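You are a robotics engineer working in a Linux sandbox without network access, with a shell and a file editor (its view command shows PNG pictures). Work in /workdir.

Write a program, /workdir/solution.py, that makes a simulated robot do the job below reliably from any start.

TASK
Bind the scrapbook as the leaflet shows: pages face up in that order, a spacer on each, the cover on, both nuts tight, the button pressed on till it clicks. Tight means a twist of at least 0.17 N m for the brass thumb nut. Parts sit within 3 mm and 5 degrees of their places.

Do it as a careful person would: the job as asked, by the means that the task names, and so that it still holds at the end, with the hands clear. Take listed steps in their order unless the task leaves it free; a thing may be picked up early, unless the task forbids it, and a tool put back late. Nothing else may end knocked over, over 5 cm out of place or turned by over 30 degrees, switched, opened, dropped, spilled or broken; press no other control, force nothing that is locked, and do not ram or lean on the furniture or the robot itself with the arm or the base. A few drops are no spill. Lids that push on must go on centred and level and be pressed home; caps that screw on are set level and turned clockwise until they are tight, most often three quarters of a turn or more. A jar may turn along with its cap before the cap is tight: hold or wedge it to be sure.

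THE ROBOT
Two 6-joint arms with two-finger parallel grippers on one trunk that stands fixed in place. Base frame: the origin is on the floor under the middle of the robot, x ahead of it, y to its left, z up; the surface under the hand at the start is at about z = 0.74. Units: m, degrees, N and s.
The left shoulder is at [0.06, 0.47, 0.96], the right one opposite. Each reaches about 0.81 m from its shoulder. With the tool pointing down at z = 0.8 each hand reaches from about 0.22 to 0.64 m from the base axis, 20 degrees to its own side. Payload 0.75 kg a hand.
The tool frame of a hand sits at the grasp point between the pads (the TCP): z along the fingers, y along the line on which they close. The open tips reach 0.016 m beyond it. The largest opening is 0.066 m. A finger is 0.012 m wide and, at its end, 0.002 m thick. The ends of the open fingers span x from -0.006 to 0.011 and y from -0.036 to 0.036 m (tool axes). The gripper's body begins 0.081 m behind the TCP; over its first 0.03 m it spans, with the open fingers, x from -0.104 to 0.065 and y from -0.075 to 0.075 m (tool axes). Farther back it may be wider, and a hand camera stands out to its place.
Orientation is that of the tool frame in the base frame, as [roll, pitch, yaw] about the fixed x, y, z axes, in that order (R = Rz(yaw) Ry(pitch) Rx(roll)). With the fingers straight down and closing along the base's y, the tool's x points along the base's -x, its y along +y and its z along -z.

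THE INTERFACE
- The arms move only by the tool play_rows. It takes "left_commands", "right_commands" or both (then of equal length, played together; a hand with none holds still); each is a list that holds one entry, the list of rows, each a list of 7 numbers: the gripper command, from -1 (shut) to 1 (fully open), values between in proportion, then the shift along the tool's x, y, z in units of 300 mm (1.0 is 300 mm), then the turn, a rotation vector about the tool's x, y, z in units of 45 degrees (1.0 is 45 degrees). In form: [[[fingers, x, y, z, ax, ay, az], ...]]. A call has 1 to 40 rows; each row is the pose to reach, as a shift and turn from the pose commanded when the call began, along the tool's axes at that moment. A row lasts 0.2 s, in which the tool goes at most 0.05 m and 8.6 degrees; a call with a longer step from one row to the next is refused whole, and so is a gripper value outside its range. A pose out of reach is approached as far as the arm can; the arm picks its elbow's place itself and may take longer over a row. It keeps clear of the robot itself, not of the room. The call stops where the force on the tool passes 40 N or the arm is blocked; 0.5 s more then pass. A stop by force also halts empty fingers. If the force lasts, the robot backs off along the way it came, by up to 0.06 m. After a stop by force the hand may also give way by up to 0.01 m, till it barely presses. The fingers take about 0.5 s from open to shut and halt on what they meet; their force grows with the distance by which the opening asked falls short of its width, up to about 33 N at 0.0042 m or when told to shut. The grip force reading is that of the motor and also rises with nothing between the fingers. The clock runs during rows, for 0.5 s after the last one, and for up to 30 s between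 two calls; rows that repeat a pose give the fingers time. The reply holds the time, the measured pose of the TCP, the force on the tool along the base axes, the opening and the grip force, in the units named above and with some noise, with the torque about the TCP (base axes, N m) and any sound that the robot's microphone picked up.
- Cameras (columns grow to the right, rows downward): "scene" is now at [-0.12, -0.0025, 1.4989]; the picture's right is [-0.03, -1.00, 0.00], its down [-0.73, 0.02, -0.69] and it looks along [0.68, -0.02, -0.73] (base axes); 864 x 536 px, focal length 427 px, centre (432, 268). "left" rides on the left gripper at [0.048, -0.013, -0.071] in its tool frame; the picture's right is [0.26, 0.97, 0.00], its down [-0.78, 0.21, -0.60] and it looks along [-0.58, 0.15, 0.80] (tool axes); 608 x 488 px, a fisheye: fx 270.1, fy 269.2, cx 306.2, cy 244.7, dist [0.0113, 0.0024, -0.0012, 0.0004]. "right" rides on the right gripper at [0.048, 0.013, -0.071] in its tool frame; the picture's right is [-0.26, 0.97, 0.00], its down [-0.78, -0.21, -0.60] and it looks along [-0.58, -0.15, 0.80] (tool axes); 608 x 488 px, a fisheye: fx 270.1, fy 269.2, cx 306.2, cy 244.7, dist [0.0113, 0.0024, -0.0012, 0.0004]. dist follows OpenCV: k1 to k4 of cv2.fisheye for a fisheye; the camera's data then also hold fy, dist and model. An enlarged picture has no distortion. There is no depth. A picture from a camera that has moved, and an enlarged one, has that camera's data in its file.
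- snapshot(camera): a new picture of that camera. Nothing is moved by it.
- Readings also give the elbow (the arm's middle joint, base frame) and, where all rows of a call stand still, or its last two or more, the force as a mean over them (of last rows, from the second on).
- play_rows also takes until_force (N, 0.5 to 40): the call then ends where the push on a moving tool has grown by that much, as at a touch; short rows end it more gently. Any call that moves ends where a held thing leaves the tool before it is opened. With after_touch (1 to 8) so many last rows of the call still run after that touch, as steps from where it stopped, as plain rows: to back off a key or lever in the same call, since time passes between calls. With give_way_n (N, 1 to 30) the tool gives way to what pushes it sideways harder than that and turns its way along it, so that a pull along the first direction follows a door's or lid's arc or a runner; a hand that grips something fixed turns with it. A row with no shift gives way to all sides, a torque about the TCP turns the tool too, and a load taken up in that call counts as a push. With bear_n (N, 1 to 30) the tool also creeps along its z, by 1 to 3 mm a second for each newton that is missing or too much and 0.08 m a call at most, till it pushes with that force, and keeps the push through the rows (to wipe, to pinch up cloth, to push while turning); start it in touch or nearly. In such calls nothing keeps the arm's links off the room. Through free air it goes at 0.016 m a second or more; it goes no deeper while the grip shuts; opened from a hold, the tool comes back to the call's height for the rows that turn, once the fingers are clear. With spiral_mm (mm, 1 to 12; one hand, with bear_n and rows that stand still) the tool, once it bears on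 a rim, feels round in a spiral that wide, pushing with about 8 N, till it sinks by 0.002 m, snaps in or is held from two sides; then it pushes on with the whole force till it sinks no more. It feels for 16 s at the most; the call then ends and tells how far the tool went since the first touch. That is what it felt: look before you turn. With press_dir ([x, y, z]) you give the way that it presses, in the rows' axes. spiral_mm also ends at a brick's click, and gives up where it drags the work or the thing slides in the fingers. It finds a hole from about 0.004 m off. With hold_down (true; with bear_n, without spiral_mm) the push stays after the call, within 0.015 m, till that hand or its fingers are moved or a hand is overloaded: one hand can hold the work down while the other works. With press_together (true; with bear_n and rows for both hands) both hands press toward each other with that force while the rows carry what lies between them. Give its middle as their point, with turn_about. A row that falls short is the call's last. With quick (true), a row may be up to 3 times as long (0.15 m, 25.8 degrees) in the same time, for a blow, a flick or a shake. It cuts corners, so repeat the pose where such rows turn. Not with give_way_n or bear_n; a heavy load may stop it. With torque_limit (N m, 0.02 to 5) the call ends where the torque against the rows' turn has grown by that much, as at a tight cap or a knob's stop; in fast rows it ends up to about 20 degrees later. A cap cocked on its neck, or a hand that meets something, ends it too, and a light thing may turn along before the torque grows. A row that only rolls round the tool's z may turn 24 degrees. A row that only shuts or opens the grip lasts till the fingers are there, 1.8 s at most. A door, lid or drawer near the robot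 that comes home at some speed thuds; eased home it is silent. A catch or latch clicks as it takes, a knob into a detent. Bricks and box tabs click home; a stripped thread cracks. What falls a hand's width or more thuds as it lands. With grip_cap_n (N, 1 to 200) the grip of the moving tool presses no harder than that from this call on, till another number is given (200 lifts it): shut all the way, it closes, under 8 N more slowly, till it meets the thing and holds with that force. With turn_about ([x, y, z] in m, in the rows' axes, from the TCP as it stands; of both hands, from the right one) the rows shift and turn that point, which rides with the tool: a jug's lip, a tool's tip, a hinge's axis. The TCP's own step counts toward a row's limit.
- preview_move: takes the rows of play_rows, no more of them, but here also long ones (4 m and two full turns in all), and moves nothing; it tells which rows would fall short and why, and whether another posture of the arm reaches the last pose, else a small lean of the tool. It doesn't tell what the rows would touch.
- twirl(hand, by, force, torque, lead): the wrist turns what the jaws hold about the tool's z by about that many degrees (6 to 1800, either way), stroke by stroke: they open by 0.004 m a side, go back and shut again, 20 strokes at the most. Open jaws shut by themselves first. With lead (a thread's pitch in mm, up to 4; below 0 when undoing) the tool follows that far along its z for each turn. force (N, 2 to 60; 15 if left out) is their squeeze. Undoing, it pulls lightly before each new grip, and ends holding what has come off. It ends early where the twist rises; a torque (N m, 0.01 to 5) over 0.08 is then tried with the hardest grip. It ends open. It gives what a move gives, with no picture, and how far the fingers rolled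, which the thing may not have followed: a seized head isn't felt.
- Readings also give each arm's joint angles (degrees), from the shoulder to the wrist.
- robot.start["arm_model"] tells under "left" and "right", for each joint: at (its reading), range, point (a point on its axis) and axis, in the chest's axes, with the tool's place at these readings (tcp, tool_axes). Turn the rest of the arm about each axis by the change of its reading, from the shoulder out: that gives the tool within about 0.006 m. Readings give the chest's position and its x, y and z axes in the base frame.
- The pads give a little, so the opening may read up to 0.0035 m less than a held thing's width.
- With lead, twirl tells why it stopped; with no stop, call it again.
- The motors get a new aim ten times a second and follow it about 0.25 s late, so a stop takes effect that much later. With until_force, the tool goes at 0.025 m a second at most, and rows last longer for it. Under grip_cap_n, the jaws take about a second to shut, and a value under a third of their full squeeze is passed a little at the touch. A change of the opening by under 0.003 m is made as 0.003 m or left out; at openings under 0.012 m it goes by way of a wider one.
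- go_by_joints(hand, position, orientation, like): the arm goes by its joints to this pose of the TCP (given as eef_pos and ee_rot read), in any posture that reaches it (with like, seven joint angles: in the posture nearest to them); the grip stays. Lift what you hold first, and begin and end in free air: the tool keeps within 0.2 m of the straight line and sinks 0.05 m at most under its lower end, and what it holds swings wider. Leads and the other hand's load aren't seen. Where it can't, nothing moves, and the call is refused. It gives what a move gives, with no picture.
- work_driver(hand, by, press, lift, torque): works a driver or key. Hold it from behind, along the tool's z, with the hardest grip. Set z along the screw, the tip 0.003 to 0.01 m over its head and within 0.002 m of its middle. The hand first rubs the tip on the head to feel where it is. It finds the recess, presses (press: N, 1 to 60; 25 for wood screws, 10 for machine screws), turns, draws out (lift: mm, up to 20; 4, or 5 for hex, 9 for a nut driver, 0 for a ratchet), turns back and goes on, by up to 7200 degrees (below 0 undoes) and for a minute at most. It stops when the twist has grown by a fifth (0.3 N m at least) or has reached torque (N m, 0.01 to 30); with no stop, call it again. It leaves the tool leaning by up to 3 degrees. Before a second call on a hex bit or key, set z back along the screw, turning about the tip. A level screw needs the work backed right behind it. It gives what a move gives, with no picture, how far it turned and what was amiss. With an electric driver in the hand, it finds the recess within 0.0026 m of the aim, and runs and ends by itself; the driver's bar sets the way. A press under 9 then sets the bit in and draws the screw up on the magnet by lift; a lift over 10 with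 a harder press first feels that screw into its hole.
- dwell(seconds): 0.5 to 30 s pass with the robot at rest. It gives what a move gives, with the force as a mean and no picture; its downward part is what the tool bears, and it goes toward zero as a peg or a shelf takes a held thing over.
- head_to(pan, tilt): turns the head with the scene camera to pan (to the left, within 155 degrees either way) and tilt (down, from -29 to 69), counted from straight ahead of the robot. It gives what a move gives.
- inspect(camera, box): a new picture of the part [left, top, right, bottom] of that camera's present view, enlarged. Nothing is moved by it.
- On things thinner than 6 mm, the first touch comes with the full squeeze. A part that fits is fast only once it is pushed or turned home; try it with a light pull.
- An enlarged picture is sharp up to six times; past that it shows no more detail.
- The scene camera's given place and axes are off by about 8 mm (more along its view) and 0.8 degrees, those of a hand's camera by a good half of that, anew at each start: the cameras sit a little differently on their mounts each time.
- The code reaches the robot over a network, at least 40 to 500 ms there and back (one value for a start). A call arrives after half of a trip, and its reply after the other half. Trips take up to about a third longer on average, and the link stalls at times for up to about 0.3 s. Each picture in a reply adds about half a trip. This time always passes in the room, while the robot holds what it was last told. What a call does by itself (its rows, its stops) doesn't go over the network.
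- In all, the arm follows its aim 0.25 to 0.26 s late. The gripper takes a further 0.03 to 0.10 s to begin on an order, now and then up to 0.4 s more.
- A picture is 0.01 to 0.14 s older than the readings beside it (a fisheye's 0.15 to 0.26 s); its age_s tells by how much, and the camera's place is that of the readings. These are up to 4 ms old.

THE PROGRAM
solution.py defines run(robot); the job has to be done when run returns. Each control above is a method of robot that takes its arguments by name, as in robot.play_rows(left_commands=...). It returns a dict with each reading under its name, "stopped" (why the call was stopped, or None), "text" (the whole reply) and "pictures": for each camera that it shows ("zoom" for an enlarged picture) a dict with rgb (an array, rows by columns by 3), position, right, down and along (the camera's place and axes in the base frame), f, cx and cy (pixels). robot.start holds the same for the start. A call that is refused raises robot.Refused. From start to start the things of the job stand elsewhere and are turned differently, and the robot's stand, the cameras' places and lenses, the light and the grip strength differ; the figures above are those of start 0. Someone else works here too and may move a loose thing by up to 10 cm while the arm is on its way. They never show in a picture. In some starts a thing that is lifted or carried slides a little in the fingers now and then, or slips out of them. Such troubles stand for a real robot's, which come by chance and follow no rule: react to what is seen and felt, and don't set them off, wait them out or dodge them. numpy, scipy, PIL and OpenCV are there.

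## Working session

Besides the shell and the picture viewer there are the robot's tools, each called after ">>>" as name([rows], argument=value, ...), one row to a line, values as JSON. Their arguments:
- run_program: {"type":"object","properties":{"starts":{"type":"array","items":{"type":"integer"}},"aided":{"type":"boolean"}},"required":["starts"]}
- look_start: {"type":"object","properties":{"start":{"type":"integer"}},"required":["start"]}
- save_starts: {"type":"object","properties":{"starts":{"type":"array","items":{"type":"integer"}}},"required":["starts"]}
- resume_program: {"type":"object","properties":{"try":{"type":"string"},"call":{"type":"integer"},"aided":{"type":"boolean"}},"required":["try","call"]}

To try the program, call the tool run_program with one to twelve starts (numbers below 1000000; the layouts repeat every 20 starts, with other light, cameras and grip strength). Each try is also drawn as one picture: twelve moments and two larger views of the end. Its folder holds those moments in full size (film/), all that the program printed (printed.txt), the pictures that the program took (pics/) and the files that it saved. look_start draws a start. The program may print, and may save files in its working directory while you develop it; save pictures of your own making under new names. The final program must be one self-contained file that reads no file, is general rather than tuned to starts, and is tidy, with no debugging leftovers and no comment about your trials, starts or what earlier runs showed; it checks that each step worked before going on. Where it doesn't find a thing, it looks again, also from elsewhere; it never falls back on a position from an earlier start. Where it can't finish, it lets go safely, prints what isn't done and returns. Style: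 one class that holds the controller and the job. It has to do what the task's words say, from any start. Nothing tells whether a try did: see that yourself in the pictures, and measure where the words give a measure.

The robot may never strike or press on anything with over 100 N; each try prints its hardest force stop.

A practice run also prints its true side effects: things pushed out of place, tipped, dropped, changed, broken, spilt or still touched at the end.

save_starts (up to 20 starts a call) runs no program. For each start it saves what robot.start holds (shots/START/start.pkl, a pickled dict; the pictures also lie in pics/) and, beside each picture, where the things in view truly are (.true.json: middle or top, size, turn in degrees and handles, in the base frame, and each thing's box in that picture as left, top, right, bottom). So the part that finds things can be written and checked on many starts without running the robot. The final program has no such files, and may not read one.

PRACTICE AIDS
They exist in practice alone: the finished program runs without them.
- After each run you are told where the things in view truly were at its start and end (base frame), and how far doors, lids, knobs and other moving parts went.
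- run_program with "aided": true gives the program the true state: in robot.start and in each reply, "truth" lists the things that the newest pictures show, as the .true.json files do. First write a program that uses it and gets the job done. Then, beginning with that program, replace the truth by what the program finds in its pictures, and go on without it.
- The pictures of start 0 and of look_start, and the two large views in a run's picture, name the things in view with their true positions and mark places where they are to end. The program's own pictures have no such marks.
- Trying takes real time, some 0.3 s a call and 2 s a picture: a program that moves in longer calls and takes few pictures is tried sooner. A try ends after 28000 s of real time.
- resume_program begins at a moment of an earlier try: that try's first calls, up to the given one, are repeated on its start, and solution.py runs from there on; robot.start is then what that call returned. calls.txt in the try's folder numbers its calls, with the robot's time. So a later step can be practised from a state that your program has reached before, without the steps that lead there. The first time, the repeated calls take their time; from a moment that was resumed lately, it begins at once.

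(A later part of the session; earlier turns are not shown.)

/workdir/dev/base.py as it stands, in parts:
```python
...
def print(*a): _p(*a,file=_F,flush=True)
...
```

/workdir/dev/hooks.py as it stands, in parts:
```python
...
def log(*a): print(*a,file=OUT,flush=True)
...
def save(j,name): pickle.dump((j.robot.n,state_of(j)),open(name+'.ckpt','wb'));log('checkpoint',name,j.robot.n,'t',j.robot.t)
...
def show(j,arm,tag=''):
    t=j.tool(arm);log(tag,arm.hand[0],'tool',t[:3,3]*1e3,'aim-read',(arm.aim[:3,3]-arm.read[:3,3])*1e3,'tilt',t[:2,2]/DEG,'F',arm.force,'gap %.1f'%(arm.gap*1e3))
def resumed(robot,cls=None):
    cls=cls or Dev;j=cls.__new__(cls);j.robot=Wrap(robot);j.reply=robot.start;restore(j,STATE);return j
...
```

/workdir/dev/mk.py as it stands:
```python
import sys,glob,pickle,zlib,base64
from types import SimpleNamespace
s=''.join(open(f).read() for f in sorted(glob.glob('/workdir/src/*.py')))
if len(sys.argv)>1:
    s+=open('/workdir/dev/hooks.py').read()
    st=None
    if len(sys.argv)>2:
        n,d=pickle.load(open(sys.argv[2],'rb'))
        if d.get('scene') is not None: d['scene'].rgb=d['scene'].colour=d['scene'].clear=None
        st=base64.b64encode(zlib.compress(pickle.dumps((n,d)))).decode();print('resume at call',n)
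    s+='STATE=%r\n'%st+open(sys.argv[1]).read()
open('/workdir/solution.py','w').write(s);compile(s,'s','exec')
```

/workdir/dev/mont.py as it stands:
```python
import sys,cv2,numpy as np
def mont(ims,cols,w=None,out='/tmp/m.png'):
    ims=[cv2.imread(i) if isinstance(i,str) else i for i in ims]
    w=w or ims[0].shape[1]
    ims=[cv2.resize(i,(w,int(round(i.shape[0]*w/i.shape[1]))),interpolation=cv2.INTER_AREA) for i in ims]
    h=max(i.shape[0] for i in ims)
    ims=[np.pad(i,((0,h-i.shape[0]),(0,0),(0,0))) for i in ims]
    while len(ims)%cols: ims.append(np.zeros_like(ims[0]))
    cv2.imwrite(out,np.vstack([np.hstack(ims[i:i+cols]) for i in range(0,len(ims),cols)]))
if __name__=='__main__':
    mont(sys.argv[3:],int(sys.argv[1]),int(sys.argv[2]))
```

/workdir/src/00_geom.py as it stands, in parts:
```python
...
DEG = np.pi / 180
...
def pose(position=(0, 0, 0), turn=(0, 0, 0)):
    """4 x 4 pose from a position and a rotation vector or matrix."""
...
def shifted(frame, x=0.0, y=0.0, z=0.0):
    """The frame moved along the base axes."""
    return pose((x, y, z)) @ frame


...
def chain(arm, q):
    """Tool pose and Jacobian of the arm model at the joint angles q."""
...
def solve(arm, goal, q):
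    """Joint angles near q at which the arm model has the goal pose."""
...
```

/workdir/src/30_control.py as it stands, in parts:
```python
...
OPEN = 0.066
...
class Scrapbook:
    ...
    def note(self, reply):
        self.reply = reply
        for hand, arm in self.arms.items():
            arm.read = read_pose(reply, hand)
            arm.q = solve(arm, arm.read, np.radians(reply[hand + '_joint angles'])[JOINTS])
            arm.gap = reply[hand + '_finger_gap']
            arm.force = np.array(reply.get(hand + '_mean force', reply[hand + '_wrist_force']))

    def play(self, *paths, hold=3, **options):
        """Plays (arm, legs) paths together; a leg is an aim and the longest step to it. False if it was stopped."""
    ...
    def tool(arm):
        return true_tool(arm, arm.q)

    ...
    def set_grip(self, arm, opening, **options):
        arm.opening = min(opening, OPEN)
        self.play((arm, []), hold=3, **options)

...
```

```bash
cd /workdir; cat src/10_edges*; sed -n 1,120p src/15_find*
```

```text
# ---------------------------------------------------------------- pictures

def new_view(picture, frame, rgb=None):
    """A picture with its lens and its camera's pose. `clear` marks the pixels that show the work."""
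    rgb = picture['rgb'] if rgb is None else rgb
    smooth = cv2.GaussianBlur(rgb.astype(np.float32), (0, 0), 0.6)
    clear = np.zeros(rgb.shape[:2], np.uint8)
    clear[3:-3, 3:-3] = 1
    return Record(frame=frame, rgb=smooth, colour=smooth @ CONTRAST, clear=clear, dist=picture.get('dist'),
                  focal=np.array([picture['f'], picture.get('fy', picture['f'])]),
                  centre=np.array([picture['cx'], picture['cy']]) - 0.5)


def project(view, points):
    local = carry(inverse(view.frame), points)
    if view.dist is None:
        return local[:, :2] / np.maximum(local[:, 2:], 1e-3) * view.focal + view.centre
    radius = np.hypot(local[:, 0], local[:, 1]) + 1e-9
    angle = np.arctan2(radius, local[:, 2])
    bent = angle * np.polyval([*view.dist[::-1], 1], angle ** 2)
    return local[:, :2] * (bent / radius)[:, None] * view.focal + view.centre


def sample(image, pixels, mode=cv2.INTER_LINEAR):
    pixels = np.asarray(pixels, np.float32)
    return cv2.remap(image, pixels[..., 0], pixels[..., 1], mode)


def shown(view, points):
    """Which of the points lie in a clear part of the picture."""
    return sample(view.clear, project(view, points)[:, None], cv2.INTER_NEAREST)[:, 0] > 0


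def hide(view, corners):
    """Marks what lies behind the convex body with these corners as not clear."""
    if view.dist is not None:
        parts = np.linspace(0, 1, 9)[:, None, None]
        corners = (corners * parts + np.roll(corners, 1, axis=0) * (1 - parts)).reshape(-1, 3)
    cv2.fillConvexPoly(view.clear, cv2.convexHull(np.rint(project(view, corners)).astype(np.int32)), 0)


def hide_fingers(view, tool, gap):
    """Marks the fingers, whatever is dark right beside them and the lens's dark corners as not clear."""
    for side in (-1, 1):
        slices = np.array([[(x, side * (gap / 2 + y), TIP - height)
                            for x, y in [(back, 0), (front, 0), (front, thick), (back, thick)]]
                           for height, back, front, thick in FINGER])
        for lower, upper in zip(slices, slices[1:]):
            for part in np.linspace(0, 0.75, 4):
                hide(view, carry(tool, np.vstack([lower * (1 - k) + upper * k for k in (part, part + 0.25)])))
    beside = cv2.erode(view.clear, disc(14)) == 0
    beside[:20] = False
    view.clear[beside & (view.rgb.max(axis=2) < 60)] = 0
    rows, columns = np.indices(view.clear.shape)
    view.clear[np.hypot(columns - view.centre[0], rows - view.centre[1]) > 299] = 0
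    view.clear = cv2.erode(view.clear, disc(2))


def disc(radius):
    return cv2.getStructuringElement(cv2.MORPH_ELLIPSE, (2 * radius + 1, 2 * radius + 1))


def tinted(rgb, tint):
    """Where the colours have the tint: hue, hue tolerance, saturation range and brightness range."""
    hue, spread, saturation, brightness = tint
    h, s, v = np.moveaxis(cv2.cvtColor(rgb, cv2.COLOR_RGB2HSV), -1, 0)
    return ((np.abs(wrapped(h - hue, 360)) <= spread) & (s >= saturation[0]) & (s <= saturation[1])
            & (v >= brightness[0]) & (v <= brightness[1]))


# ---------------------------------------------------------------- edge models
# A model has a row for each point on an edge: the point, the edge's direction, the normals of the
# two faces that meet there and, for the outline of a round side, its offset from the axis.

def edge(start, end, face, other, spacing, bulge=0.0):
    start, end = np.array(start, float), np.array(end, float)
    length = np.linalg.norm(end - start)
    count = max(1, round(length / spacing))
    return np.array([[*(start + (end - start) * (k + 0.5) / count), *(end - start) / length, *face, *other, bulge]
                     for k in range(count)])


def prism(corners, bottom, top, spacing, foot=True):
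    """The edges of an upright prism whose corners run anticlockwise."""
    edges = []
    for a, b in zip(corners, np.roll(corners, -1, axis=0)):
        side = np.r_[b[1] - a[1], a[0] - b[0], 0] / np.linalg.norm(np.subtract(b, a))
        edges.append(edge((*a, top), (*b, top), side, (0, 0, 1), spacing))
        if foot:
            edges.append(edge((*a, bottom), (*b, bottom), side, (0, 0, -1), 2 * spacing))
    return np.vstack(edges)


def oblong(length, width, x=0.0, y=0.0):
    return np.array([(1, 1), (-1, 1), (-1, -1), (1, -1)]) * (length / 2, width / 2) + (x, y)


def circle(radius, count, x=0.0, y=0.0):
    angles = np.arange(count) * 2 * np.pi / count
    return radius * np.c_[np.cos(angles), np.sin(angles)] + (x, y)


def rim(radius, centre, count=16, up=1, outer=False):
    """A round edge in a level face: of a hole or, if outer, of a round side."""
    return np.array([[*(np.r_[x, y, 0] * radius + centre), -y, x, 0, 0, 0, up, *((x, y, 0) if outer else (0, 0, up)), 0]
                     for x, y in circle(1, count)])


def rod(radius, x, y, bottom, top, spacing):
    return np.vstack([edge((x, y, bottom), (x, y, top), (0, 0, 0), (0, 0, 0), spacing, side * radius)
                      for side in (-1, 1)])


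def placed(model, frame):
    turned = (model[:, :12].reshape(-1, 4, 3) @ frame[:3, :3].T).reshape(-1, 12)
    turned[:, :3] += frame[:3, 3]
    return np.c_[turned, model[:, 12]]


def visible_edges(view, model, at):
    """Points (in the model's frame) of the edges in sight, and the normals to them in the picture."""
    sight = carry(inverse(at), view.frame[:3, 3]) - model[:, :3]
    sight /= np.linalg.norm(sight, axis=1)[:, None]
    across = np.cross(model[:, 3:6], sight)
    slant = np.linalg.norm(across, axis=1)
    points = model[:, :3] + across * (model[:, 12] / (slant + 1e-9))[:, None]
    facing = (np.einsum('nfk,nk->nf', model[:, 6:12].reshape(-1, 2, 3), sight) > 0.02).any(axis=1)
    seen = (facing | (model[:, 12] != 0)) & (slant > 0.1) & shown(view, carry(at, points))
    points = points[seen]
    along = project(view, carry(at, points + 1e-4 * model[seen, 3:6])) - project(view, carry(at, points))
    along /= np.linalg.norm(along, axis=1)[:, None]
    return points, np.c_[along[:, 1], -along[:, 0]]


def edges_near(view, pixels, normals, reach):
    """Offsets along the normals and strengths of the strongest edges within reach of each pixel."""
    offsets = np.arange(-reach - 1, reach + 1.1, 0.5 if reach < 8 else 1.0)
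    lines = pixels[:, None] + offsets[:, None] * normals[:, None]
    along = np.c_[-normals[:, 1], normals[:, 0]][:, None]
    change = sum(sample(view.colour, lines + k * along + 0.6 * normals[:, None])
                 - sample(view.colour, lines + k * along - 0.6 * normals[:, None]) for k in (-1.3, 0, 1.3))
    slope = np.linalg.norm(change, axis=2) / 3.6 * sample(view.clear, lines, cv2.INTER_NEAREST)
    before, here, after = slope[:, :-2], slope[:, 1:-1], slope[:, 2:]
    peaks = np.where((here > before) & (here >= after) & (before > 0) & (after > 0), here, 0)
    exact = offsets[1:-1] + (offsets[1] - offsets[0]) * (after - before) / (2 * (2 * here - before - after) + 1e-6)
    best = np.argsort(-peaks, axis=1)[:, :3 + reach // 5]
    strength = np.take_along_axis(peaks, best, axis=1)
    return np.take_along_axis(exact, best, axis=1), strength ** 2 / (strength ** 2 + FAINT ** 2)


def fit(view, model, guess, spread, tries=40):
    """The pose near the guess at which the model's edges lie on edges of the picture.

    The spread is the guess's uncertainty: six deviations in the model's frame or a matrix of such twists.
    The result has the pose, the share of the edges that were found, their number and the information on the pose.
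    """
    basis = np.diag(spread) if np.ndim(spread) == 1 else np.asarray(spread)
    state = np.zeros(basis.shape[1])
    for stage in range(3):
        at = guess @ step(basis @ state)
        points, normals = visible_edges(view, model, at)
        if len(points) < 12:
            return Record(at=guess, share=0.0, count=0, information=np.zeros((6, 6)))
        pixels = project(view, carry(at, points))
        slopes = np.array([((project(view, carry(at @ step(1e-4 * unit), points)) - pixels) * normals).sum(axis=1)
                           for unit in np.eye(6)]).T / 1e-4
        jacobian = slopes @ basis
        wide = np.percentile(np.linalg.norm(jacobian, axis=1), 80)
        reach = int(np.clip(2.5 * wide, 4, 60)) if stage == 0 else 4
        offsets, strengths = edges_near(view, pixels, normals, reach)
        offsets += (jacobian @ state)[:, None]
        states = np.random.default_rng(0).normal(size=(tries if stage == 0 else 1, len(state)))
        states[0] = state
        weight = min(0.5, 60 / len(points))
        for blur in np.r_[np.geomspace(max(reach / 6, 1.0), 0.6, 9), 0.6, 0.6]:
            misses = offsets - (states @ jacobian.T)[..., None]
            pulls = strengths * np.exp(-0.5 * np.minimum((misses / blur) ** 2, 50))
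            found = pulls.sum(axis=2)
            trust = weight / blur ** 2 / (found + 0.15)
            curvature = (jacobian.T * (trust * found)[:, None]) @ jacobian + np.eye(len(state))
            pull = (trust * (pulls * misses).sum(axis=2)) @ jacobian - states
            states += np.linalg.solve(curvature, pull[..., None])[..., 0]
        best = np.argmax(weight * np.log(found + 0.15).sum(axis=1) - 0.5 * (states ** 2).sum(axis=1))
        state = states[best]
    hits = ((np.abs(misses[best]) < 1.0) & (strengths > 0.3)).any(axis=1)
    return Record(at=guess @ step(basis @ state), share=hits.mean(), count=int(hits.sum()),
                  information=(slopes.T * (trust * found)[best]) @ slopes)


def sheet_model():
    holes = [rim(0.0038, (SPINE, y, 0)) for y in (-HOLE_OFFSET, HOLE_OFFSET)]
    return np.vstack([prism(oblong(*SHEET[:2]), -SHEET[2], 0, 0.004), *holes])


def spacer_model():
    body = prism(oblong(*SPACER[:2]), -SPACER[2] / 2, SPACER[2] / 2, 0.003, foot=False)
    return np.vstack([body, placed(body, pose(turn=(np.pi, 0, 0))), SPACER_HOLES])


def round_model(size, hole=None):
    radius, height = size[0] / 2, size[1]
    edges = [rim(radius, (0, 0, 0), 32, outer=True), rim(radius, (0, 0, -height), 20, up=-1, outer=True),
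             rod(radius, 0, 0, -height, 0, 0.003)]
    return np.vstack(edges + ([rim(hole / 2, (0, 0, 0))] if hole else []))


def board_model():
    """The board's outline, in which the short ends count as much as the long sides."""
    outline = prism(oblong(*BOARD[:2]), -BOARD[2], 0, 0.004)
    return outline[(np.abs(outline[:, 3]) > 0.5) | (np.arange(len(outline)) % 3 == 0)]


def posts_model(bare_from):
    """The posts above that height, in the back cover's frame."""
    return np.vstack([rod(0.003, SPINE, y, bare_from, POST_TOP - 0.003, 0.0015) for y in (-HOLE_OFFSET, HOLE_OFFSET)])


SPACER_HOLES = np.vstack([rim(0.00375, (x, 0, up * SPACER[2] / 2), up=up)
                          for x in (-HOLE_OFFSET, HOLE_OFFSET) for up in (-1, 1)])
MODELS = dict.fromkeys(PAGES, sheet_model()) | {
    'cover': np.vstack([sheet_model(), prism(oblong(*LABEL), 0, RELIEF, 0.003)]), 'spacer': spacer_model(),
    'nut': round_model(NUT, 0.0066), 'button': round_model(BUTTON), 'board': board_model()}


# ---------------------------------------------------------------- finding things in the scene picture

AREA = ((0.15, 0.78), (-0.66, 0.70))
PLAN_HEIGHT = 0.76


def spread_of(level, height, tilt, yaw):
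    return np.array([level * MM, level * MM, height * MM, tilt * DEG, tilt * DEG, yaw * DEG])


def plan_of(view, height):
    """The work area at that height as seen from above: a pixel to the millimetre, rows along x."""
    x, y = np.meshgrid(np.arange(*AREA[0], MM), np.arange(*AREA[1], MM), indexing='ij')
    pixels = project(view, np.c_[x.ravel(), y.ravel(), np.full(x.size, height)])
    return sample(view.rgb, pixels.reshape(*x.shape, 2))


def patches(mask, least, most, close=0, trim=0):
    """Middle, yaw of the long side and elongation of each patch of a plan's mask with an area (mm2) in that range."""
    mask = cv2.morphologyEx(mask.astype(np.uint8), cv2.MORPH_CLOSE, disc(close))
    outlines = cv2.findContours(mask, cv2.RETR_LIST, cv2.CHAIN_APPROX_SIMPLE)[0]
    mask[:] = 0
    for outline in outlines:
        if least / 2 - 8 < -cv2.contourArea(outline, oriented=True) + 1 < 2 * most:
            cv2.drawContours(mask, [outline], 0, 1, -1)
    mask = cv2.morphologyEx(mask, cv2.MORPH_OPEN, disc(trim))
    found = []
    for contour in cv2.findContours(mask, cv2.RETR_EXTERNAL, cv2.CHAIN_APPROX_SIMPLE)[0]:
        (row, column), sides, angle = cv2.minAreaRect(contour[:, 0, ::-1].copy())
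        if least <= cv2.contourArea(contour) + cv2.arcLength(contour, True) / 2 <= most:
            found.append(Record(middle=np.array([row * MM + AREA[0][0], column * MM + AREA[1][0]]),
                                yaw=(angle + 90 * (sides[1] > sides[0])) * DEG,
                                elongation=(max(sides) + 1) / (min(sides) + 1)))
    return found


def tinted_patches(plan, name, least, most, close, trim):
    """The patches of that tint under the several limits that other light may call for, each once."""
    hue, spread, saturation, brightness = TINTS[name]
    found = []
    for ease in (1.0, 0.82, 1.15, 0.65):
        tint = hue, spread, (saturation[0] * ease, saturation[1]), (brightness[0], brightness[1] * ease ** 2)
        for patch in patches(tinted(plan, tint if name == 'cover' else (*tint[:3], brightness)), least, most, close, trim):
            if all(np.linalg.norm(patch.middle - other.middle) > 0.003 for other in found):
                found.append(patch)
    return found


def best_fit(view, model, guesses, spread, tries=40):
    fits = [fit(view, model, guess, spread, tries) for guess in guesses]
    return max(fits, key=lambda found: found.share, default=Record(share=0.0))


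def distinct(fits, least, apart=0.015):
    """The poses of the fits with at least that share; of those at one place only the best."""
    kept = []
    for found in sorted(fits, key=lambda found: -found.share):
        if found.share > least and all(np.linalg.norm(found.at[:3, 3] - at[:3, 3]) > apart for at in kept):
            kept.append(found.at)
    return kept


def find_board(view):
    """The board, sought as an oblong with much wood inside its outline and little just outside."""
    cell, middle = 0.004, np.array([55, 120])
    plan = cv2.resize(plan_of(view, BOARD_TOP), None, fx=MM / cell, fy=MM / cell, interpolation=cv2.INTER_AREA)
    hue, spread, saturation, brightness = TINTS['board']
    guesses = []
    for ease in (1.0, 1.3, 0.7):
        wood = tinted(plan, (hue, spread, (saturation[0] * ease, saturation[1]), brightness)).astype(np.float32)
        matches = []
        for yaw in np.arange(-12, 12.1, 1) * DEG:
            template = np.zeros(2 * middle + 1, np.float32)
            for margin, weight in ((0.05, -2), (0, 1)):
                corners = oblong(BOARD[0] + margin, BOARD[1] + margin) @ flat((0, 0, 0), yaw)[:2, :2].T / cell + middle
                cv2.fillConvexPoly(template, np.rint(16 * corners[:, ::-1]).astype(np.int32), weight, shift=4)
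            score = cv2.matchTemplate(wood, template, cv2.TM_CCORR)
            place = (np.unravel_index(score.argmax(), score.shape) + middle + 0.4) * cell + np.array(AREA)[:, 0]
            matches.append((score.max(), flat((*place, BOARD_TOP), yaw)))
        guesses.append(max(matches, key=lambda match: match[0])[1])
    found = best_fit(view, MODELS['board'], guesses, spread_of(12, 12, 0.8, 1.2), 100)
    lifted = [found.at @ pose((0, y, z)) for y in (-0.004, 0, 0.004) for z in (-0.007, 0, 0.007)]
    found = best_fit(view, MODELS['board'], lifted, spread_of(4, 5, 0.5, 0.3))
```

```bash
cd /workdir; ls runs/025_start43 | head -50; cat runs/025_start43/printed.txt | tail -30 | cut -c1-400; rm -f /tmp/m.png; python3 dev/mont.py 2 1200 runs/025_start43/d685*.jpg runs/025_start43/d698*.jpg runs/025_start43/d700*.jpg runs/025_start43/d702*.jpg
```

```text
calls.txt
d660_sightnut.jpg
d663_sightnut.jpg
d676_heldnut.jpg
d685_heldnut.jpg
d689_heldnut.jpg
d692_heldnut.jpg
d695_heldnut.jpg
d698_heldnut.jpg
d700_sightnut.jpg
d702_sightnut.jpg
d704_sightnut.jpg
film
film.png
nutheld.ckpt
nuthover.ckpt
nuton.ckpt
out.txt
pics
printed.txt
solution.py
```

View /tmp/m.png

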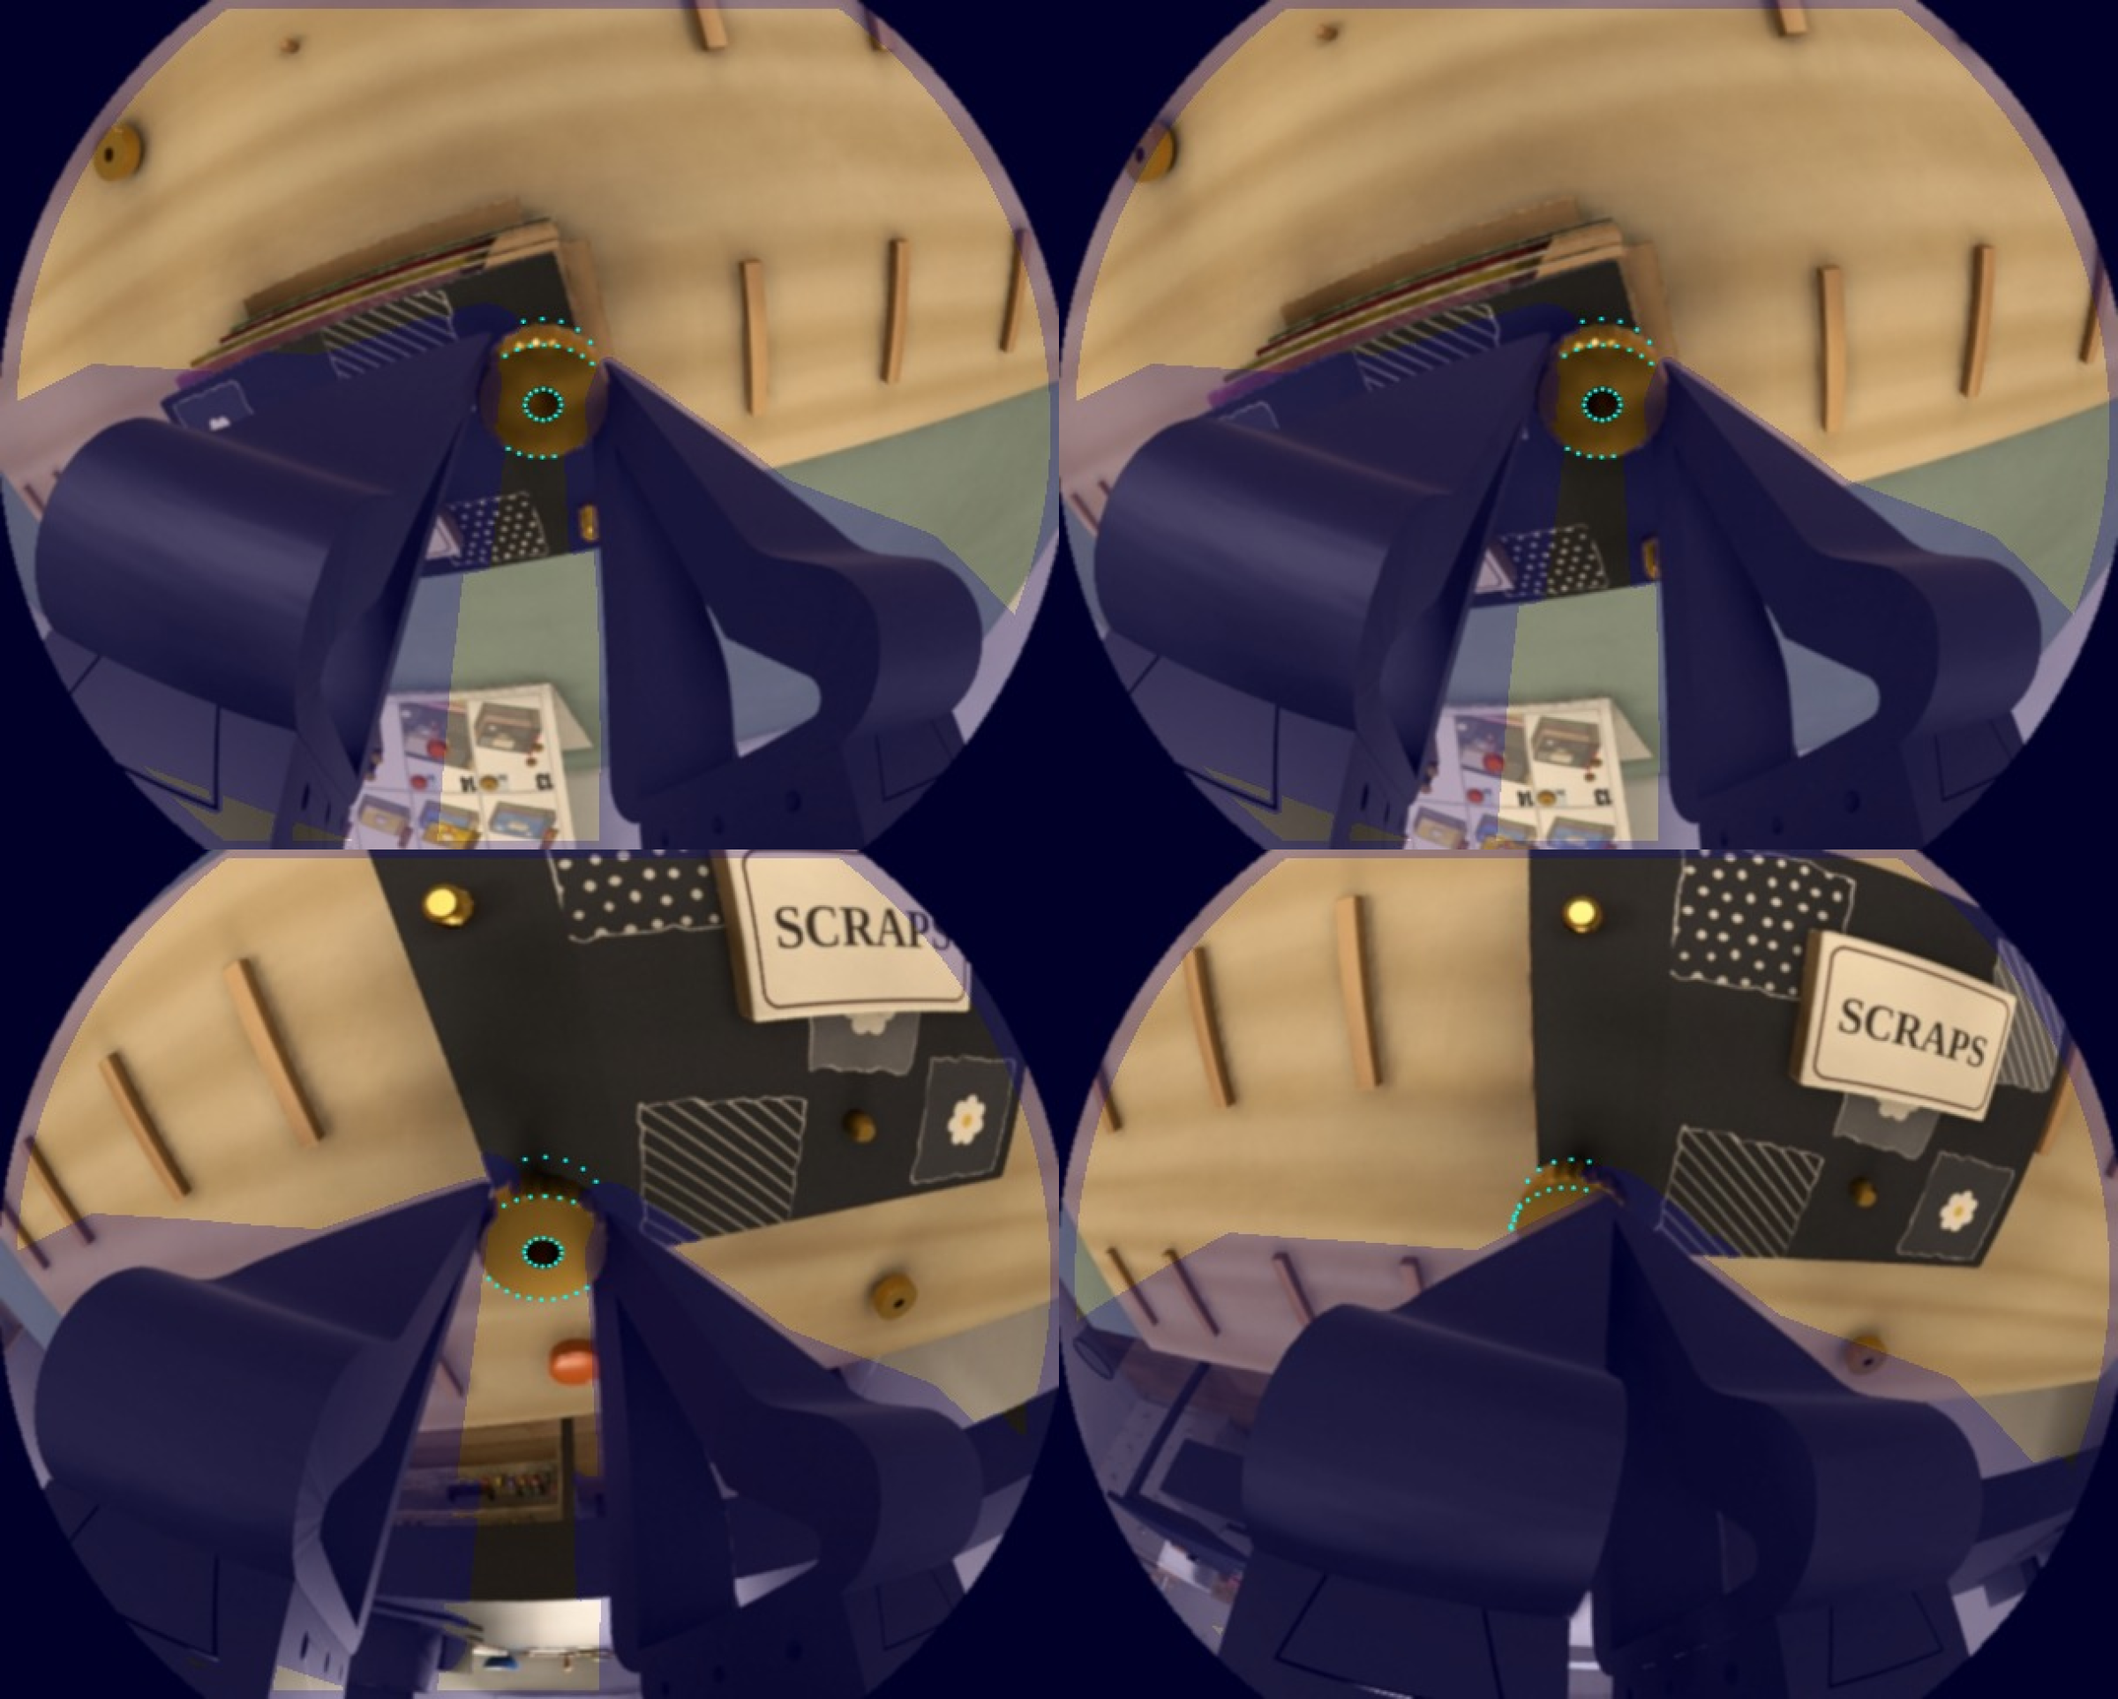

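```bash
cd /workdir; cat > dev/e11.py <<'E'
def nut(j,tag):
    j.robot.snapshot(camera='left')
    for t in j.robot.truth:
        if 'nut' in t['name'] or 'back' in t['name']: log('   ',tag,{k:v for k,v in t.items() if k not in('box','size')})
def st(j,tag):
    a=j.left;log(tag,'q6 %.1f'%(a.q[5]/DEG),'M',np.array(j.reply['left_moment'])*1e3,j.reply['stopped'],'grip',j.reply['left_grip_force'],'t',j.reply['t']);show(j,a)
def roll(j,arm,by,pace=16*DEG,**o):
    n=int(np.ceil(abs(by)/pace))
    for k in range(0,n,10):
        m=min(10,n-k)
        rows=[[2*arm.opening/OPEN-1,0,0,0,0,0,by/n*(i+1)/(45*DEG)] for i in range(m)]
        j.note(j.robot.play_rows(left_commands=[rows],**o))
        arm.aim=arm.aim@pose(turn=(0,0,by/n*m))
        if j.reply['stopped']: return False
    return True
def run(robot):
    j=resumed(robot);arm=j.left
    log(arm.limits/DEG,arm.axes[5],arm.tool[:3,2]);j.play((arm,[]),hold=2);st(j,'start');nut(j,'0');log(j.reply['text'])
    sg=np.sign(arm.axes[5]@arm.tool[:3,2])
    for s in range(3):
        for k in range(6):
            room=150*DEG-sg*arm.q[5]
            if room<10*DEG: break
            roll(j,arm,min(room,60*DEG),torque_limit=.2);st(j,'cw');nut(j,'')
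            if j.reply['stopped']: log(j.reply['text']);return
        j.set_grip(arm,.032);st(j,'open');nut(j,'')
        roll(j,arm,-300*DEG);st(j,'back');nut(j,'')
        j.set_grip(arm,0);st(j,'shut');nut(j,'')
E
python3 dev/mk.py dev/e11.py runs/025_start43/nuton.ckpt; head -c 600 shots/0/pics/000_scene.true.json
```

```text
resume at call 698
{"time_s": 0.0, "things": [{"name": "green leaf page", "centre": [0.51, 0.38, 0.763], "size": [0.14, 0.1, 0.011], "yaw": -90.0, "tilt": 0, "foot_top_z": [0.758, 0.769], "box": [228, 276, 300, 312]}, {"name": "spacer strip", "centre": [0.325, -0.013, 0.755], "size": [0.02, 0.1, 0.008], "yaw": -91.0, "tilt": 0, "foot_top_z": [0.751, 0.759], "box": [434, 339, 445, 385]}, {"name": "red heart page", "centre": [0.51, 0.21, 0.763], "size": [0.14, 0.1, 0.011], "yaw": -90.0, "tilt": 0, "foot_top_z": [0.758, 0.769], "box": [305, 274, 372, 310]}, {"name": "spacer strip", "centre": [0.36, -0.175, 0.755], 
```

>>> resume_program(try="025_start43", call=698, aided=true)

```text
start 43: the program ran to its end; ended at 1146 s after 49 calls; force stops 0; side effects: album nut1 is still touched; picture: runs/026_start43/film.png
truly, at the start (base frame, m): green leaf page middle [0.56, 0.38, 0.763], turned -90.0 degrees; spacer strip middle [0.41, -0.12, 0.755], turned -88.0 degrees; red heart page middle [0.56, 0.21, 0.763], turned -90.0 degrees; spacer strip middle [0.41, -0.175, 0.755], turned -93.0 degrees; blue domino page middle [0.41, 0.38, 0.763], turned -90.0 degrees; spacer strip middle [0.41, -0.23, 0.755], turned -90.0 degrees; yellow house page middle [0.56, -0.15, 0.763], turned -90.0 degrees; spacer strip middle [0.433, -0.398, 0.755], turned 15.0 degrees; pink tile page middle [0.41, 0.21, 0.763], turned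 -90.0 degrees; spacer strip middle [0.352, -0.375, 0.755], turned -28.0 degrees; black front cover middle [0.56, -0.32, 0.763], turned -90.0 degrees; brass thumb nut middle [0.455, -0.022, 0.757], turned -143.0 degrees; brass thumb nut middle [0.395, -0.07, 0.757], turned -102.0 degrees; orange cover button middle [0.391, 0.102, 0.756], turned 16.0 degrees; glue book project board middle [0.485, 0.03, 0.749], turned -90.0 degrees; back cover with posts middle [0.545, 0.03, 0.788], turned -90.0 degrees
truly, at the end (base frame, m): green leaf page middle [0.503, 0.138, 0.76], turned -90.0 degrees; spacer strip middle [0.505, 0.198, 0.762], turned -90.0 degrees; red heart page middle [0.504, 0.14, 0.771], turned -90.0 degrees; blue domino page middle [0.505, 0.138, 0.782], turned -90.0 degrees; yellow house page middle [0.504, 0.14, 0.792], turned -90.0 degrees; spacer strip middle [0.504, 0.199, 0.805], turned 90.0 degrees; pink tile page middle [0.505, 0.14, 0.803], turned -90.0 degrees; spacer strip middle [0.504, 0.2, 0.783], turned 90.0 degrees; black front cover middle [0.506, 0.139, 0.814], turned -89.0 degrees; brass thumb nut middle [0.474, 0.199, 0.823], turned 162.0 degrees; brass thumb nut middle [0.356, 0.047, 0.757], turned -111.0 degrees; orange cover button middle [0.35, 0.211, 0.756], turned 19.0 degrees; back cover with posts middle [0.504, 0.139, 0.788], turned -90.0 degrees; glue book project board middle [0.444, 0.138, 0.749], turned -90.0 degrees
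```

```bash
cd /workdir; python3 - <<'E'
import re
for l in open('runs/026_start43/out.txt'):
    l=l.rstrip()
    if 'back cover' in l: continue
    if "0.757" in l: continue
    l=re.sub(r"'name': 'brass thumb nut', ","",l).replace("'","")
    print(l[:170])
E
```

```text
[[-175.  175.]
 [-104.   70.]
 [   2.  178.]
 [-175.  175.]
 [-105.  126.]
 [-175.  175.]] [ 0. -0.  1.] [-0.  0. -1.]
start q6 3.3 M [ 70. 100. -20.] None grip 32.6 t 1100.3
 l tool [462.4 196.7 837. ] aim-read [ 2.1  4.7 -8.3] tilt [-3.1  0.8] F [-2.1  1.4  2.4] gap 22.4
    0 {centre: [0.473, 0.199, 0.827], yaw: -159.0, tilt: 2, foot_top_z: [0.82, 0.834]}
t: 1100.3
left_eef_pos: [0.4754, 0.1963, 0.8363]
left_ee_rot: [-178.9, -2.9, 151.0]
left_wrist_force: [-2.6, 0.4, 0.9]
left_mean force: [-2.1, 1.4, 2.4]
left_moment: [0.07, 0.1, -0.02]
left_finger_gap: 0.0224
left_grip_force: 32.6
left_joint angles: [32.9, 38.5, 0.0, 75.6, 1.4, 68.8, 3.3]
left_elbow: [0.2559, 0.343, 1.158]
right_eef_pos: [0.3095, -0.4664, 1.0467]
right_ee_rot: [-179.6, -1.7, 177.3]
right_wrist_force: [0.3, 0.0, 0.7]
right_mean force: [-0.03, 0.06, 0.27]
right_moment: [0.01, 0.03, 0.02]
right_finger_gap: 0.0618
right_grip_force: 0.1
right_joint angles: [1.1, -19.5, 0.0, 112.6, -0.3, 88.6, 3.8]
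right_elbow: [0.016, -0.4709, 1.263]
left joints allow a turn about the tools z of: [170.0, -170.0]
chest position: [-0.0, 0.0, 0.9601]
chest axes: [[1.0, 0.0, -0.0001], [0.0, 1.0, 0.0], [0.0001, 0.0, 1.0]]
head pan, tilt: [0.0, 48.0]
cw q6 -56.2 M [-120. -430.   60.] None grip 32.6 t 1101.8
 l tool [461.2 195.4 835.7] aim-read [ 3.3  6.  -7. ] tilt [-3.2  0.6] F [-2.6  0.9  3.3] gap 22.6
     {centre: [0.474, 0.199, 0.825], yaw: 141.0, tilt: 0, foot_top_z: [0.819, 0.832]}
cw q6 -116.2 M [100.  40.  30.] None grip 32.6 t 1103.3
 l tool [459.2 196.7 835.3] aim-read [ 5.3  4.7 -6.6] tilt [-3.9  1. ] F [-3.8  2.   5.9] gap 22.4
     {centre: [0.475, 0.199, 0.825], yaw: 79.0, tilt: 0, foot_top_z: [0.818, 0.831]}
cw q6 -150.2 M [ 180. -100.   50.] None grip 33.0 t 1104.5
 l tool [458.9 198.  835.2] aim-read [ 5.6  3.4 -6.5] tilt [-4.   1.2] F [-4.8  2.7  4.7] gap 22.4
     {centre: [0.475, 0.198, 0.825], yaw: 45.0, tilt: 0, foot_top_z: [0.818, 0.831]}
open q6 -150.4 M [-120. -120.    0.] None grip 0.1 t 1107.0
 l tool [458.5 198.2 835.3] aim-read [ 6.   3.2 -6.6] tilt [-4.1  1.2] F [-2.6  1.6 -0.2] gap 32.4
     {centre: [0.475, 0.198, 0.825], yaw: 45.0, tilt: 0, foot_top_z: [0.818, 0.831]}
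back q6 149.1 M [ 60. 140. -50.] None grip 0.1 t 1112.2
 l tool [461.3 198.8 834.4] aim-read [ 3.2  2.6 -5.7] tilt [-3.6  1. ] F [-1.1  0.3  1.6] gap 32.4
     {centre: [0.475, 0.198, 0.825], yaw: 45.0, tilt: 0, foot_top_z: [0.818, 0.831]}
shut q6 149.2 M [-70.   0.  20.] None grip 33.6 t 1113.8
 l tool [461.2 198.7 834.3] aim-read [ 3.3  2.7 -5.6] tilt [-3.6  1. ] F [-3.1  1.9  1.9] gap 22.4
     {centre: [0.475, 0.198, 0.825], yaw: 45.0, tilt: 0, foot_top_z: [0.818, 0.831]}
cw q6 89.6 M [ 20. -40.  30.] None grip 32.8 t 1115.5
 l tool [461.6 199.2 834.2] aim-read [ 2.9  2.2 -5.5] tilt [-3.6  1. ] F [-5.2  2.9  0.2] gap 22.4
     {centre: [0.474, 0.199, 0.825], yaw: -16.0, tilt: 0, foot_top_z: [0.818, 0.831]}
cw q6 30.2 M [210.  30.  20.] None grip 33.5 t 1116.9
 l tool [461.8 199.3 834.1] aim-read [ 2.7  2.1 -5.4] tilt [-3.5  1.1] F [-3.1  2.8  0.6] gap 22.4
     {centre: [0.474, 0.2, 0.825], yaw: -76.0, tilt: 1, foot_top_z: [0.818, 0.831]}
cw q6 -30.1 M [ 180. -330.    0.] None grip 32.8 t 1118.4
 l tool [461.5 198.3 834. ] aim-read [ 3.   3.1 -5.3] tilt [-3.5  1. ] F [-3.1  2.5  0.9] gap 22.4
     {centre: [0.474, 0.2, 0.825], yaw: -137.0, tilt: 1, foot_top_z: [0.818, 0.831]}
cw q6 -90.1 M [160. -50.  20.] None grip 32.7 t 1119.8
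 l tool [460.  197.4 833.5] aim-read [ 4.5  4.  -4.8] tilt [-3.6  1.1] F [-0.4 -0.7  0.8] gap 22.4
     {centre: [0.474, 0.199, 0.824], yaw: 162.0, tilt: 0, foot_top_z: [0.818, 0.831]}
cw q6 -150.0 M [250. 190.  10.] None grip 33.3 t 1121.3
 l tool [460.3 198.2 833.1] aim-read [ 4.2  3.2 -4.4] tilt [-3.6  1.1] F [ 3.2 -2.4  2.1] gap 22.4
     {centre: [0.475, 0.199, 0.824], yaw: 103.0, tilt: 0, foot_top_z: [0.817, 0.83]}
open q6 -149.9 M [-130. -140.   60.] None grip 0.0 t 1123.3
 l tool [460.  198.5 833.2] aim-read [ 4.5  2.9 -4.5] tilt [-3.7  1.2] F [-2.7  1.4 -0.6] gap 32.2
     {centre: [0.475, 0.199, 0.824], yaw: 103.0, tilt: 0, foot_top_z: [0.817, 0.83]}
back q6 149.1 M [60. 40.  0.] None grip 0.0 t 1128.5
 l tool [461.3 198.4 832.9] aim-read [ 3.2  3.  -4.2] tilt [-3.5  1. ] F [-0.2  0.1  0.9] gap 32.2
     {centre: [0.475, 0.199, 0.824], yaw: 103.0, tilt: 0, foot_top_z: [0.817, 0.83]}
shut q6 149.4 M [-80. -80.  10.] None grip 32.9 t 1130.1
 l tool [461.1 198.6 832.6] aim-read [ 3.4  2.8 -3.9] tilt [-3.5  1. ] F [-2.2  1.4  0.5] gap 22.2
     {centre: [0.474, 0.199, 0.824], yaw: 103.0, tilt: 0, foot_top_z: [0.817, 0.83]}
cw q6 89.9 M [100.  80. 100.] None grip 33.2 t 1131.6
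 l tool [461.3 198.8 832.8] aim-read [ 3.2  2.6 -4.1] tilt [-3.6  0.9] F [ 2.7 -1.8 -0.2] gap 22.4
     {centre: [0.474, 0.199, 0.824], yaw: 43.0, tilt: 0, foot_top_z: [0.818, 0.831]}
cw q6 29.9 M [340. 120.  30.] None grip 32.8 t 1133.0
 l tool [460.8 198.7 832.4] aim-read [ 3.7  2.7 -3.7] tilt [-3.6  1.1] F [ 1.5 -1.4  1.1] gap 22.2
     {centre: [0.474, 0.199, 0.824], yaw: -18.0, tilt: 0, foot_top_z: [0.817, 0.83]}
cw q6 -29.8 M [ 170. -100.   50.] None grip 33.2 t 1134.5
 l tool [460.7 199.1 832.5] aim-read [ 3.8  2.3 -3.8] tilt [-3.7  1.2] F [-1.9  1.   0.5] gap 22.2
     {centre: [0.474, 0.2, 0.824], yaw: -77.0, tilt: 1, foot_top_z: [0.817, 0.83]}
cw q6 -89.9 M [150. 120.  40.] None grip 32.9 t 1135.9
 l tool [460.7 198.4 832.5] aim-read [ 3.8  3.  -3.8] tilt [-3.6  1. ] F [-1.   0.5  0.9] gap 22.4
     {centre: [0.474, 0.199, 0.824], yaw: -138.0, tilt: 0, foot_top_z: [0.817, 0.83]}
cw q6 -149.8 M [140.   0.  60.] None grip 32.7 t 1137.4
 l tool [460.9 199.  832.2] aim-read [ 3.6  2.4 -3.5] tilt [-3.6  1.2] F [ 0.6 -1.3  0.3] gap 22.2
     {centre: [0.474, 0.199, 0.823], yaw: 162.0, tilt: 0, foot_top_z: [0.817, 0.83]}
open q6 -150.6 M [160.  60. -30.] None grip 0.1 t 1139.0
 l tool [461.  198.7 832.1] aim-read [ 3.5  2.7 -3.4] tilt [-3.6  1. ] F [ 2.2 -1.8  0.3] gap 32.2
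     {centre: [0.474, 0.199, 0.823], yaw: 162.0, tilt: 0, foot_top_z: [0.817, 0.83]}
back q6 149.2 M [-110.  -90.  -10.] None grip 0.0 t 1144.1
 l tool [461.3 198.9 832.4] aim-read [ 3.2  2.5 -3.7] tilt [-3.7  1. ] F [-1.1  0.5  0.4] gap 32.2
     {centre: [0.474, 0.199, 0.823], yaw: 162.0, tilt: 0, foot_top_z: [0.817, 0.83]}
shut q6 149.4 M [-80.  10.  30.] None grip 32.9 t 1145.7
 l tool [461.1 198.7 832.4] aim-read [ 3.4  2.7 -3.7] tilt [-3.7  1. ] F [ 0.4 -0.1  0.5] gap 22.4
     {centre: [0.474, 0.199, 0.823], yaw: 162.0, tilt: 0, foot_top_z: [0.817, 0.83]}
```

```bash
cd /workdir; python3 - <<'E'
s=open('dev/e11.py').read()
s=s[:s.index('def run(')]
s=s.replace("if 'nut' in t['name'] or 'back' in t['name']: log('   ',tag,{k:v for k,v in t.items() if k not in('box','size')})","if ('nut' in t['name'] and t['centre'][2]>.8) or (tag and t['name'][:4] in('back','blac')): log('   ',t['name'][:5],t['centre'],t['yaw'],t['tilt'],t['foot_top_z'])")
s+='''def run(robot):
    j=resumed(robot);arm=j.left
    for s in range(12):
        roll(j,arm,160*DEG+arm.q[5],pace=10*DEG,torque_limit=.15);st(j,'cw');nut(j,'')
        if j.reply['stopped']: log(j.reply['text'][-300:]);break
        j.set_grip(arm,.032);arm.aim=shifted(arm.aim,z=-.0006)
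        j.play((arm,[]),hold=0)
        roll(j,arm,-160*DEG+arm.q[5],pace=23*DEG)
        j.set_grip(arm,0)
    arm.aim=chain(arm,np.r_[solve(arm,arm.aim,arm.q)[:5],arm.q[5]])[0]
    save(j,'snug')
    for k in range(3):
        j.play((arm,[]),hold=2);st(j,'rest')
    nut(j,'all')
'''
open('dev/e12.py','w').write(s)
E
python3 dev/mk.py dev/e12.py runs/025_start43/nuton.ckpt
```

```text
resume at call 698
```

>>> resume_program(try="025_start43", call=698, aided=true)

```text
start 43: the program ran to its end; ended at 1223 s after 75 calls; force stops 0; side effects: album nut1 is still touched; picture: runs/027_start43/film.png
truly, at the start (base frame, m): green leaf page middle [0.56, 0.38, 0.763], turned -90.0 degrees; spacer strip middle [0.41, -0.12, 0.755], turned -88.0 degrees; red heart page middle [0.56, 0.21, 0.763], turned -90.0 degrees; spacer strip middle [0.41, -0.175, 0.755], turned -93.0 degrees; blue domino page middle [0.41, 0.38, 0.763], turned -90.0 degrees; spacer strip middle [0.41, -0.23, 0.755], turned -90.0 degrees; yellow house page middle [0.56, -0.15, 0.763], turned -90.0 degrees; spacer strip middle [0.433, -0.398, 0.755], turned 15.0 degrees; pink tile page middle [0.41, 0.21, 0.763], turned -90.0 degrees; spacer strip middle [0.352, -0.375, 0.755], turned -28.0 degrees; black front cover middle [0.56, -0.32, 0.763], turned -90.0 degrees; brass thumb nut middle [0.455, -0.022, 0.757], turned -143.0 degrees; brass thumb nut middle [0.395, -0.07, 0.757], turned -102.0 degrees; orange cover button middle [0.391, 0.102, 0.756], turned 16.0 degrees; glue book project board middle [0.485, 0.03, 0.749], turned -90.0 degrees; back cover with posts middle [0.545, 0.03, 0.788], turned -90.0 degrees
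truly, at the end (base frame, m): green leaf page middle [0.503, 0.138, 0.76], turned -90.0 degrees; spacer strip middle [0.504, 0.198, 0.762], turned -90.0 degrees; red heart page middle [0.503, 0.14, 0.771], turned -89.0 degrees; spacer strip middle [0.503, 0.2, 0.773], turned -89.0 degrees; blue domino page middle [0.505, 0.138, 0.782], turned -90.0 degrees; spacer strip middle [0.503, 0.2, 0.795], turned 91.0 degrees; yellow house page middle [0.504, 0.14, 0.793], turned -89.0 degrees; spacer strip middle [0.504, 0.199, 0.806], turned 91.0 degrees; pink tile page middle [0.505, 0.14, 0.804], turned -89.0 degrees; spacer strip middle [0.503, 0.2, 0.784], turned 91.0 degrees; black front cover middle [0.505, 0.14, 0.815], turned -89.0 degrees; brass thumb nut middle [0.473, 0.199, 0.819], turned 121.0 degrees; brass thumb nut middle [0.356, 0.047, 0.757], turned -111.0 degrees; orange cover button middle [0.35, 0.211, 0.756], turned 19.0 degrees; back cover with posts middle [0.504, 0.139, 0.788], turned -89.0 degrees; glue book project board middle [0.444, 0.138, 0.749], turned -90.0 degrees
```

```bash
cd /workdir; cut -c1-200 runs/027_start43/out.txt
```

```text
cw q6 -159.6 M [ 120. -160.   30.] None grip 32.5 t 1103.7
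 l tool [459.  198.5 834.9] aim-read [ 5.5  2.9 -6.2] tilt [-3.9  1.2] F [-5.1  3.7  5.3] gap 22.4
    brass [0.475, 0.198, 0.825] 36.0 0 [0.818, 0.831]
cw q6 -159.5 M [350. 140.  70.] None grip 33.2 t 1120.8
 l tool [460.9 198.5 832.9] aim-read [ 3.6  2.9 -4.8] tilt [-3.6  1.1] F [ 1.5 -1.2  1.3] gap 22.8
    brass [0.474, 0.199, 0.824] 80.0 0 [0.817, 0.83]
cw q6 -159.5 M [220.   0.  60.] None grip 32.9 t 1137.4
 l tool [460.9 198.6 831.8] aim-read [ 3.6  2.8 -4.3] tilt [-3.6  1.2] F [ 0.2 -0.8  0.6] gap 22.2
    brass [0.474, 0.199, 0.823] 123.0 0 [0.817, 0.83]
cw q6 -159.4 M [  40. -160.   70.] None grip 33.0 t 1154.0
 l tool [461.1 198.5 831.4] aim-read [ 3.4  2.9 -4.5] tilt [-3.6  1.2] F [-1.4  0.8  0.5] gap 22.4
    brass [0.474, 0.199, 0.822] 158.0 0 [0.816, 0.829]
cw q6 -159.5 M [  60. -150.   60.] None grip 32.9 t 1170.9
 l tool [460.7 198.6 831.2] aim-read [ 3.8  2.8 -4.9] tilt [-3.6  1.2] F [-1.4  1.2 -0.2] gap 22.8
    brass [0.474, 0.199, 0.822] -161.0 0 [0.815, 0.828]
cw q6 -159.5 M [320.  40.   0.] None grip 33.6 t 1188.3
 l tool [461.5 198.4 831.3] aim-read [ 3.   3.  -5.6] tilt [-3.5  1.1] F [ 2.  -0.4  0.3] gap 22.2
    brass [0.473, 0.199, 0.82] -119.0 0 [0.814, 0.827]
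cw q6 -159.2 M [310.  40. -10.] None grip 32.8 t 1205.4
 l tool [460.9 198.3 830.8] aim-read [ 3.6  3.1 -5.7] tilt [-3.6  1.2] F [ 5.6 -3.4  1.4] gap 22.2
    brass [0.474, 0.199, 0.819] -86.0 0 [0.813, 0.826]
  STOP 768 play_rows stopped in row 6 (left hand): the torque grew by the amount asked; the commanded pose is now the measured one
cw q6 6.4 M [ -40. -120. -150.] stopped in row 6 (left hand): the torque grew by the amount asked; the commanded pose is now the measured one grip 33.2 t 1218.9
 l tool [460.6 197.9 831.3] aim-read [ 3.9  3.5 -6.8] tilt [-3.6  1.2] F [-1.5  1.1 -0.4] gap 22.8
    brass [0.473, 0.199, 0.819] 121.0 0 [0.813, 0.826]
s allow a turn about the tool's z of: [180.0, -160.0]
chest position: [0.0001, 0.0, 0.9601]
chest axes: [[1.0, 0.0, -0.0001], [0.0, 1.0, 0.0], [0.0001, 0.0, 1.0]]
head pan, tilt: [0.0, 48.0]
stopped in row 6 (left hand): the torque grew by the amount asked; the commanded pose is now the measured one
checkpoint snug 769 t 1218.9
rest q6 7.0 M [ -30. -110.  -90.] None grip 32.6 t 1220.2
 l tool [460.6 197.9 831.3] aim-read [ 4.   3.5 -6.8] tilt [-3.6  1.1] F [-1.9  1.1  0. ] gap 22.8
rest q6 7.2 M [  10. -170. -110.] None grip 33.4 t 1221.3
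 l tool [460.6 197.9 831.3] aim-read [ 4.   3.5 -6.8] tilt [-3.6  1.1] F [-2.   0.8  0. ] gap 22.8
rest q6 7.3 M [ -20. -140.  -80.] None grip 32.1 t 1222.5
 l tool [460.6 197.9 831.3] aim-read [ 4.   3.5 -6.8] tilt [-3.7  1.2] F [-1.6  0.4  0.1] gap 22.8
    black [0.505, 0.14, 0.815] -89.0 0 [0.81, 0.821]
    brass [0.473, 0.199, 0.819] 121.0 0 [0.813, 0.826]
    back  [0.504, 0.139, 0.788] -89.0 0 [0.751, 0.825]
```

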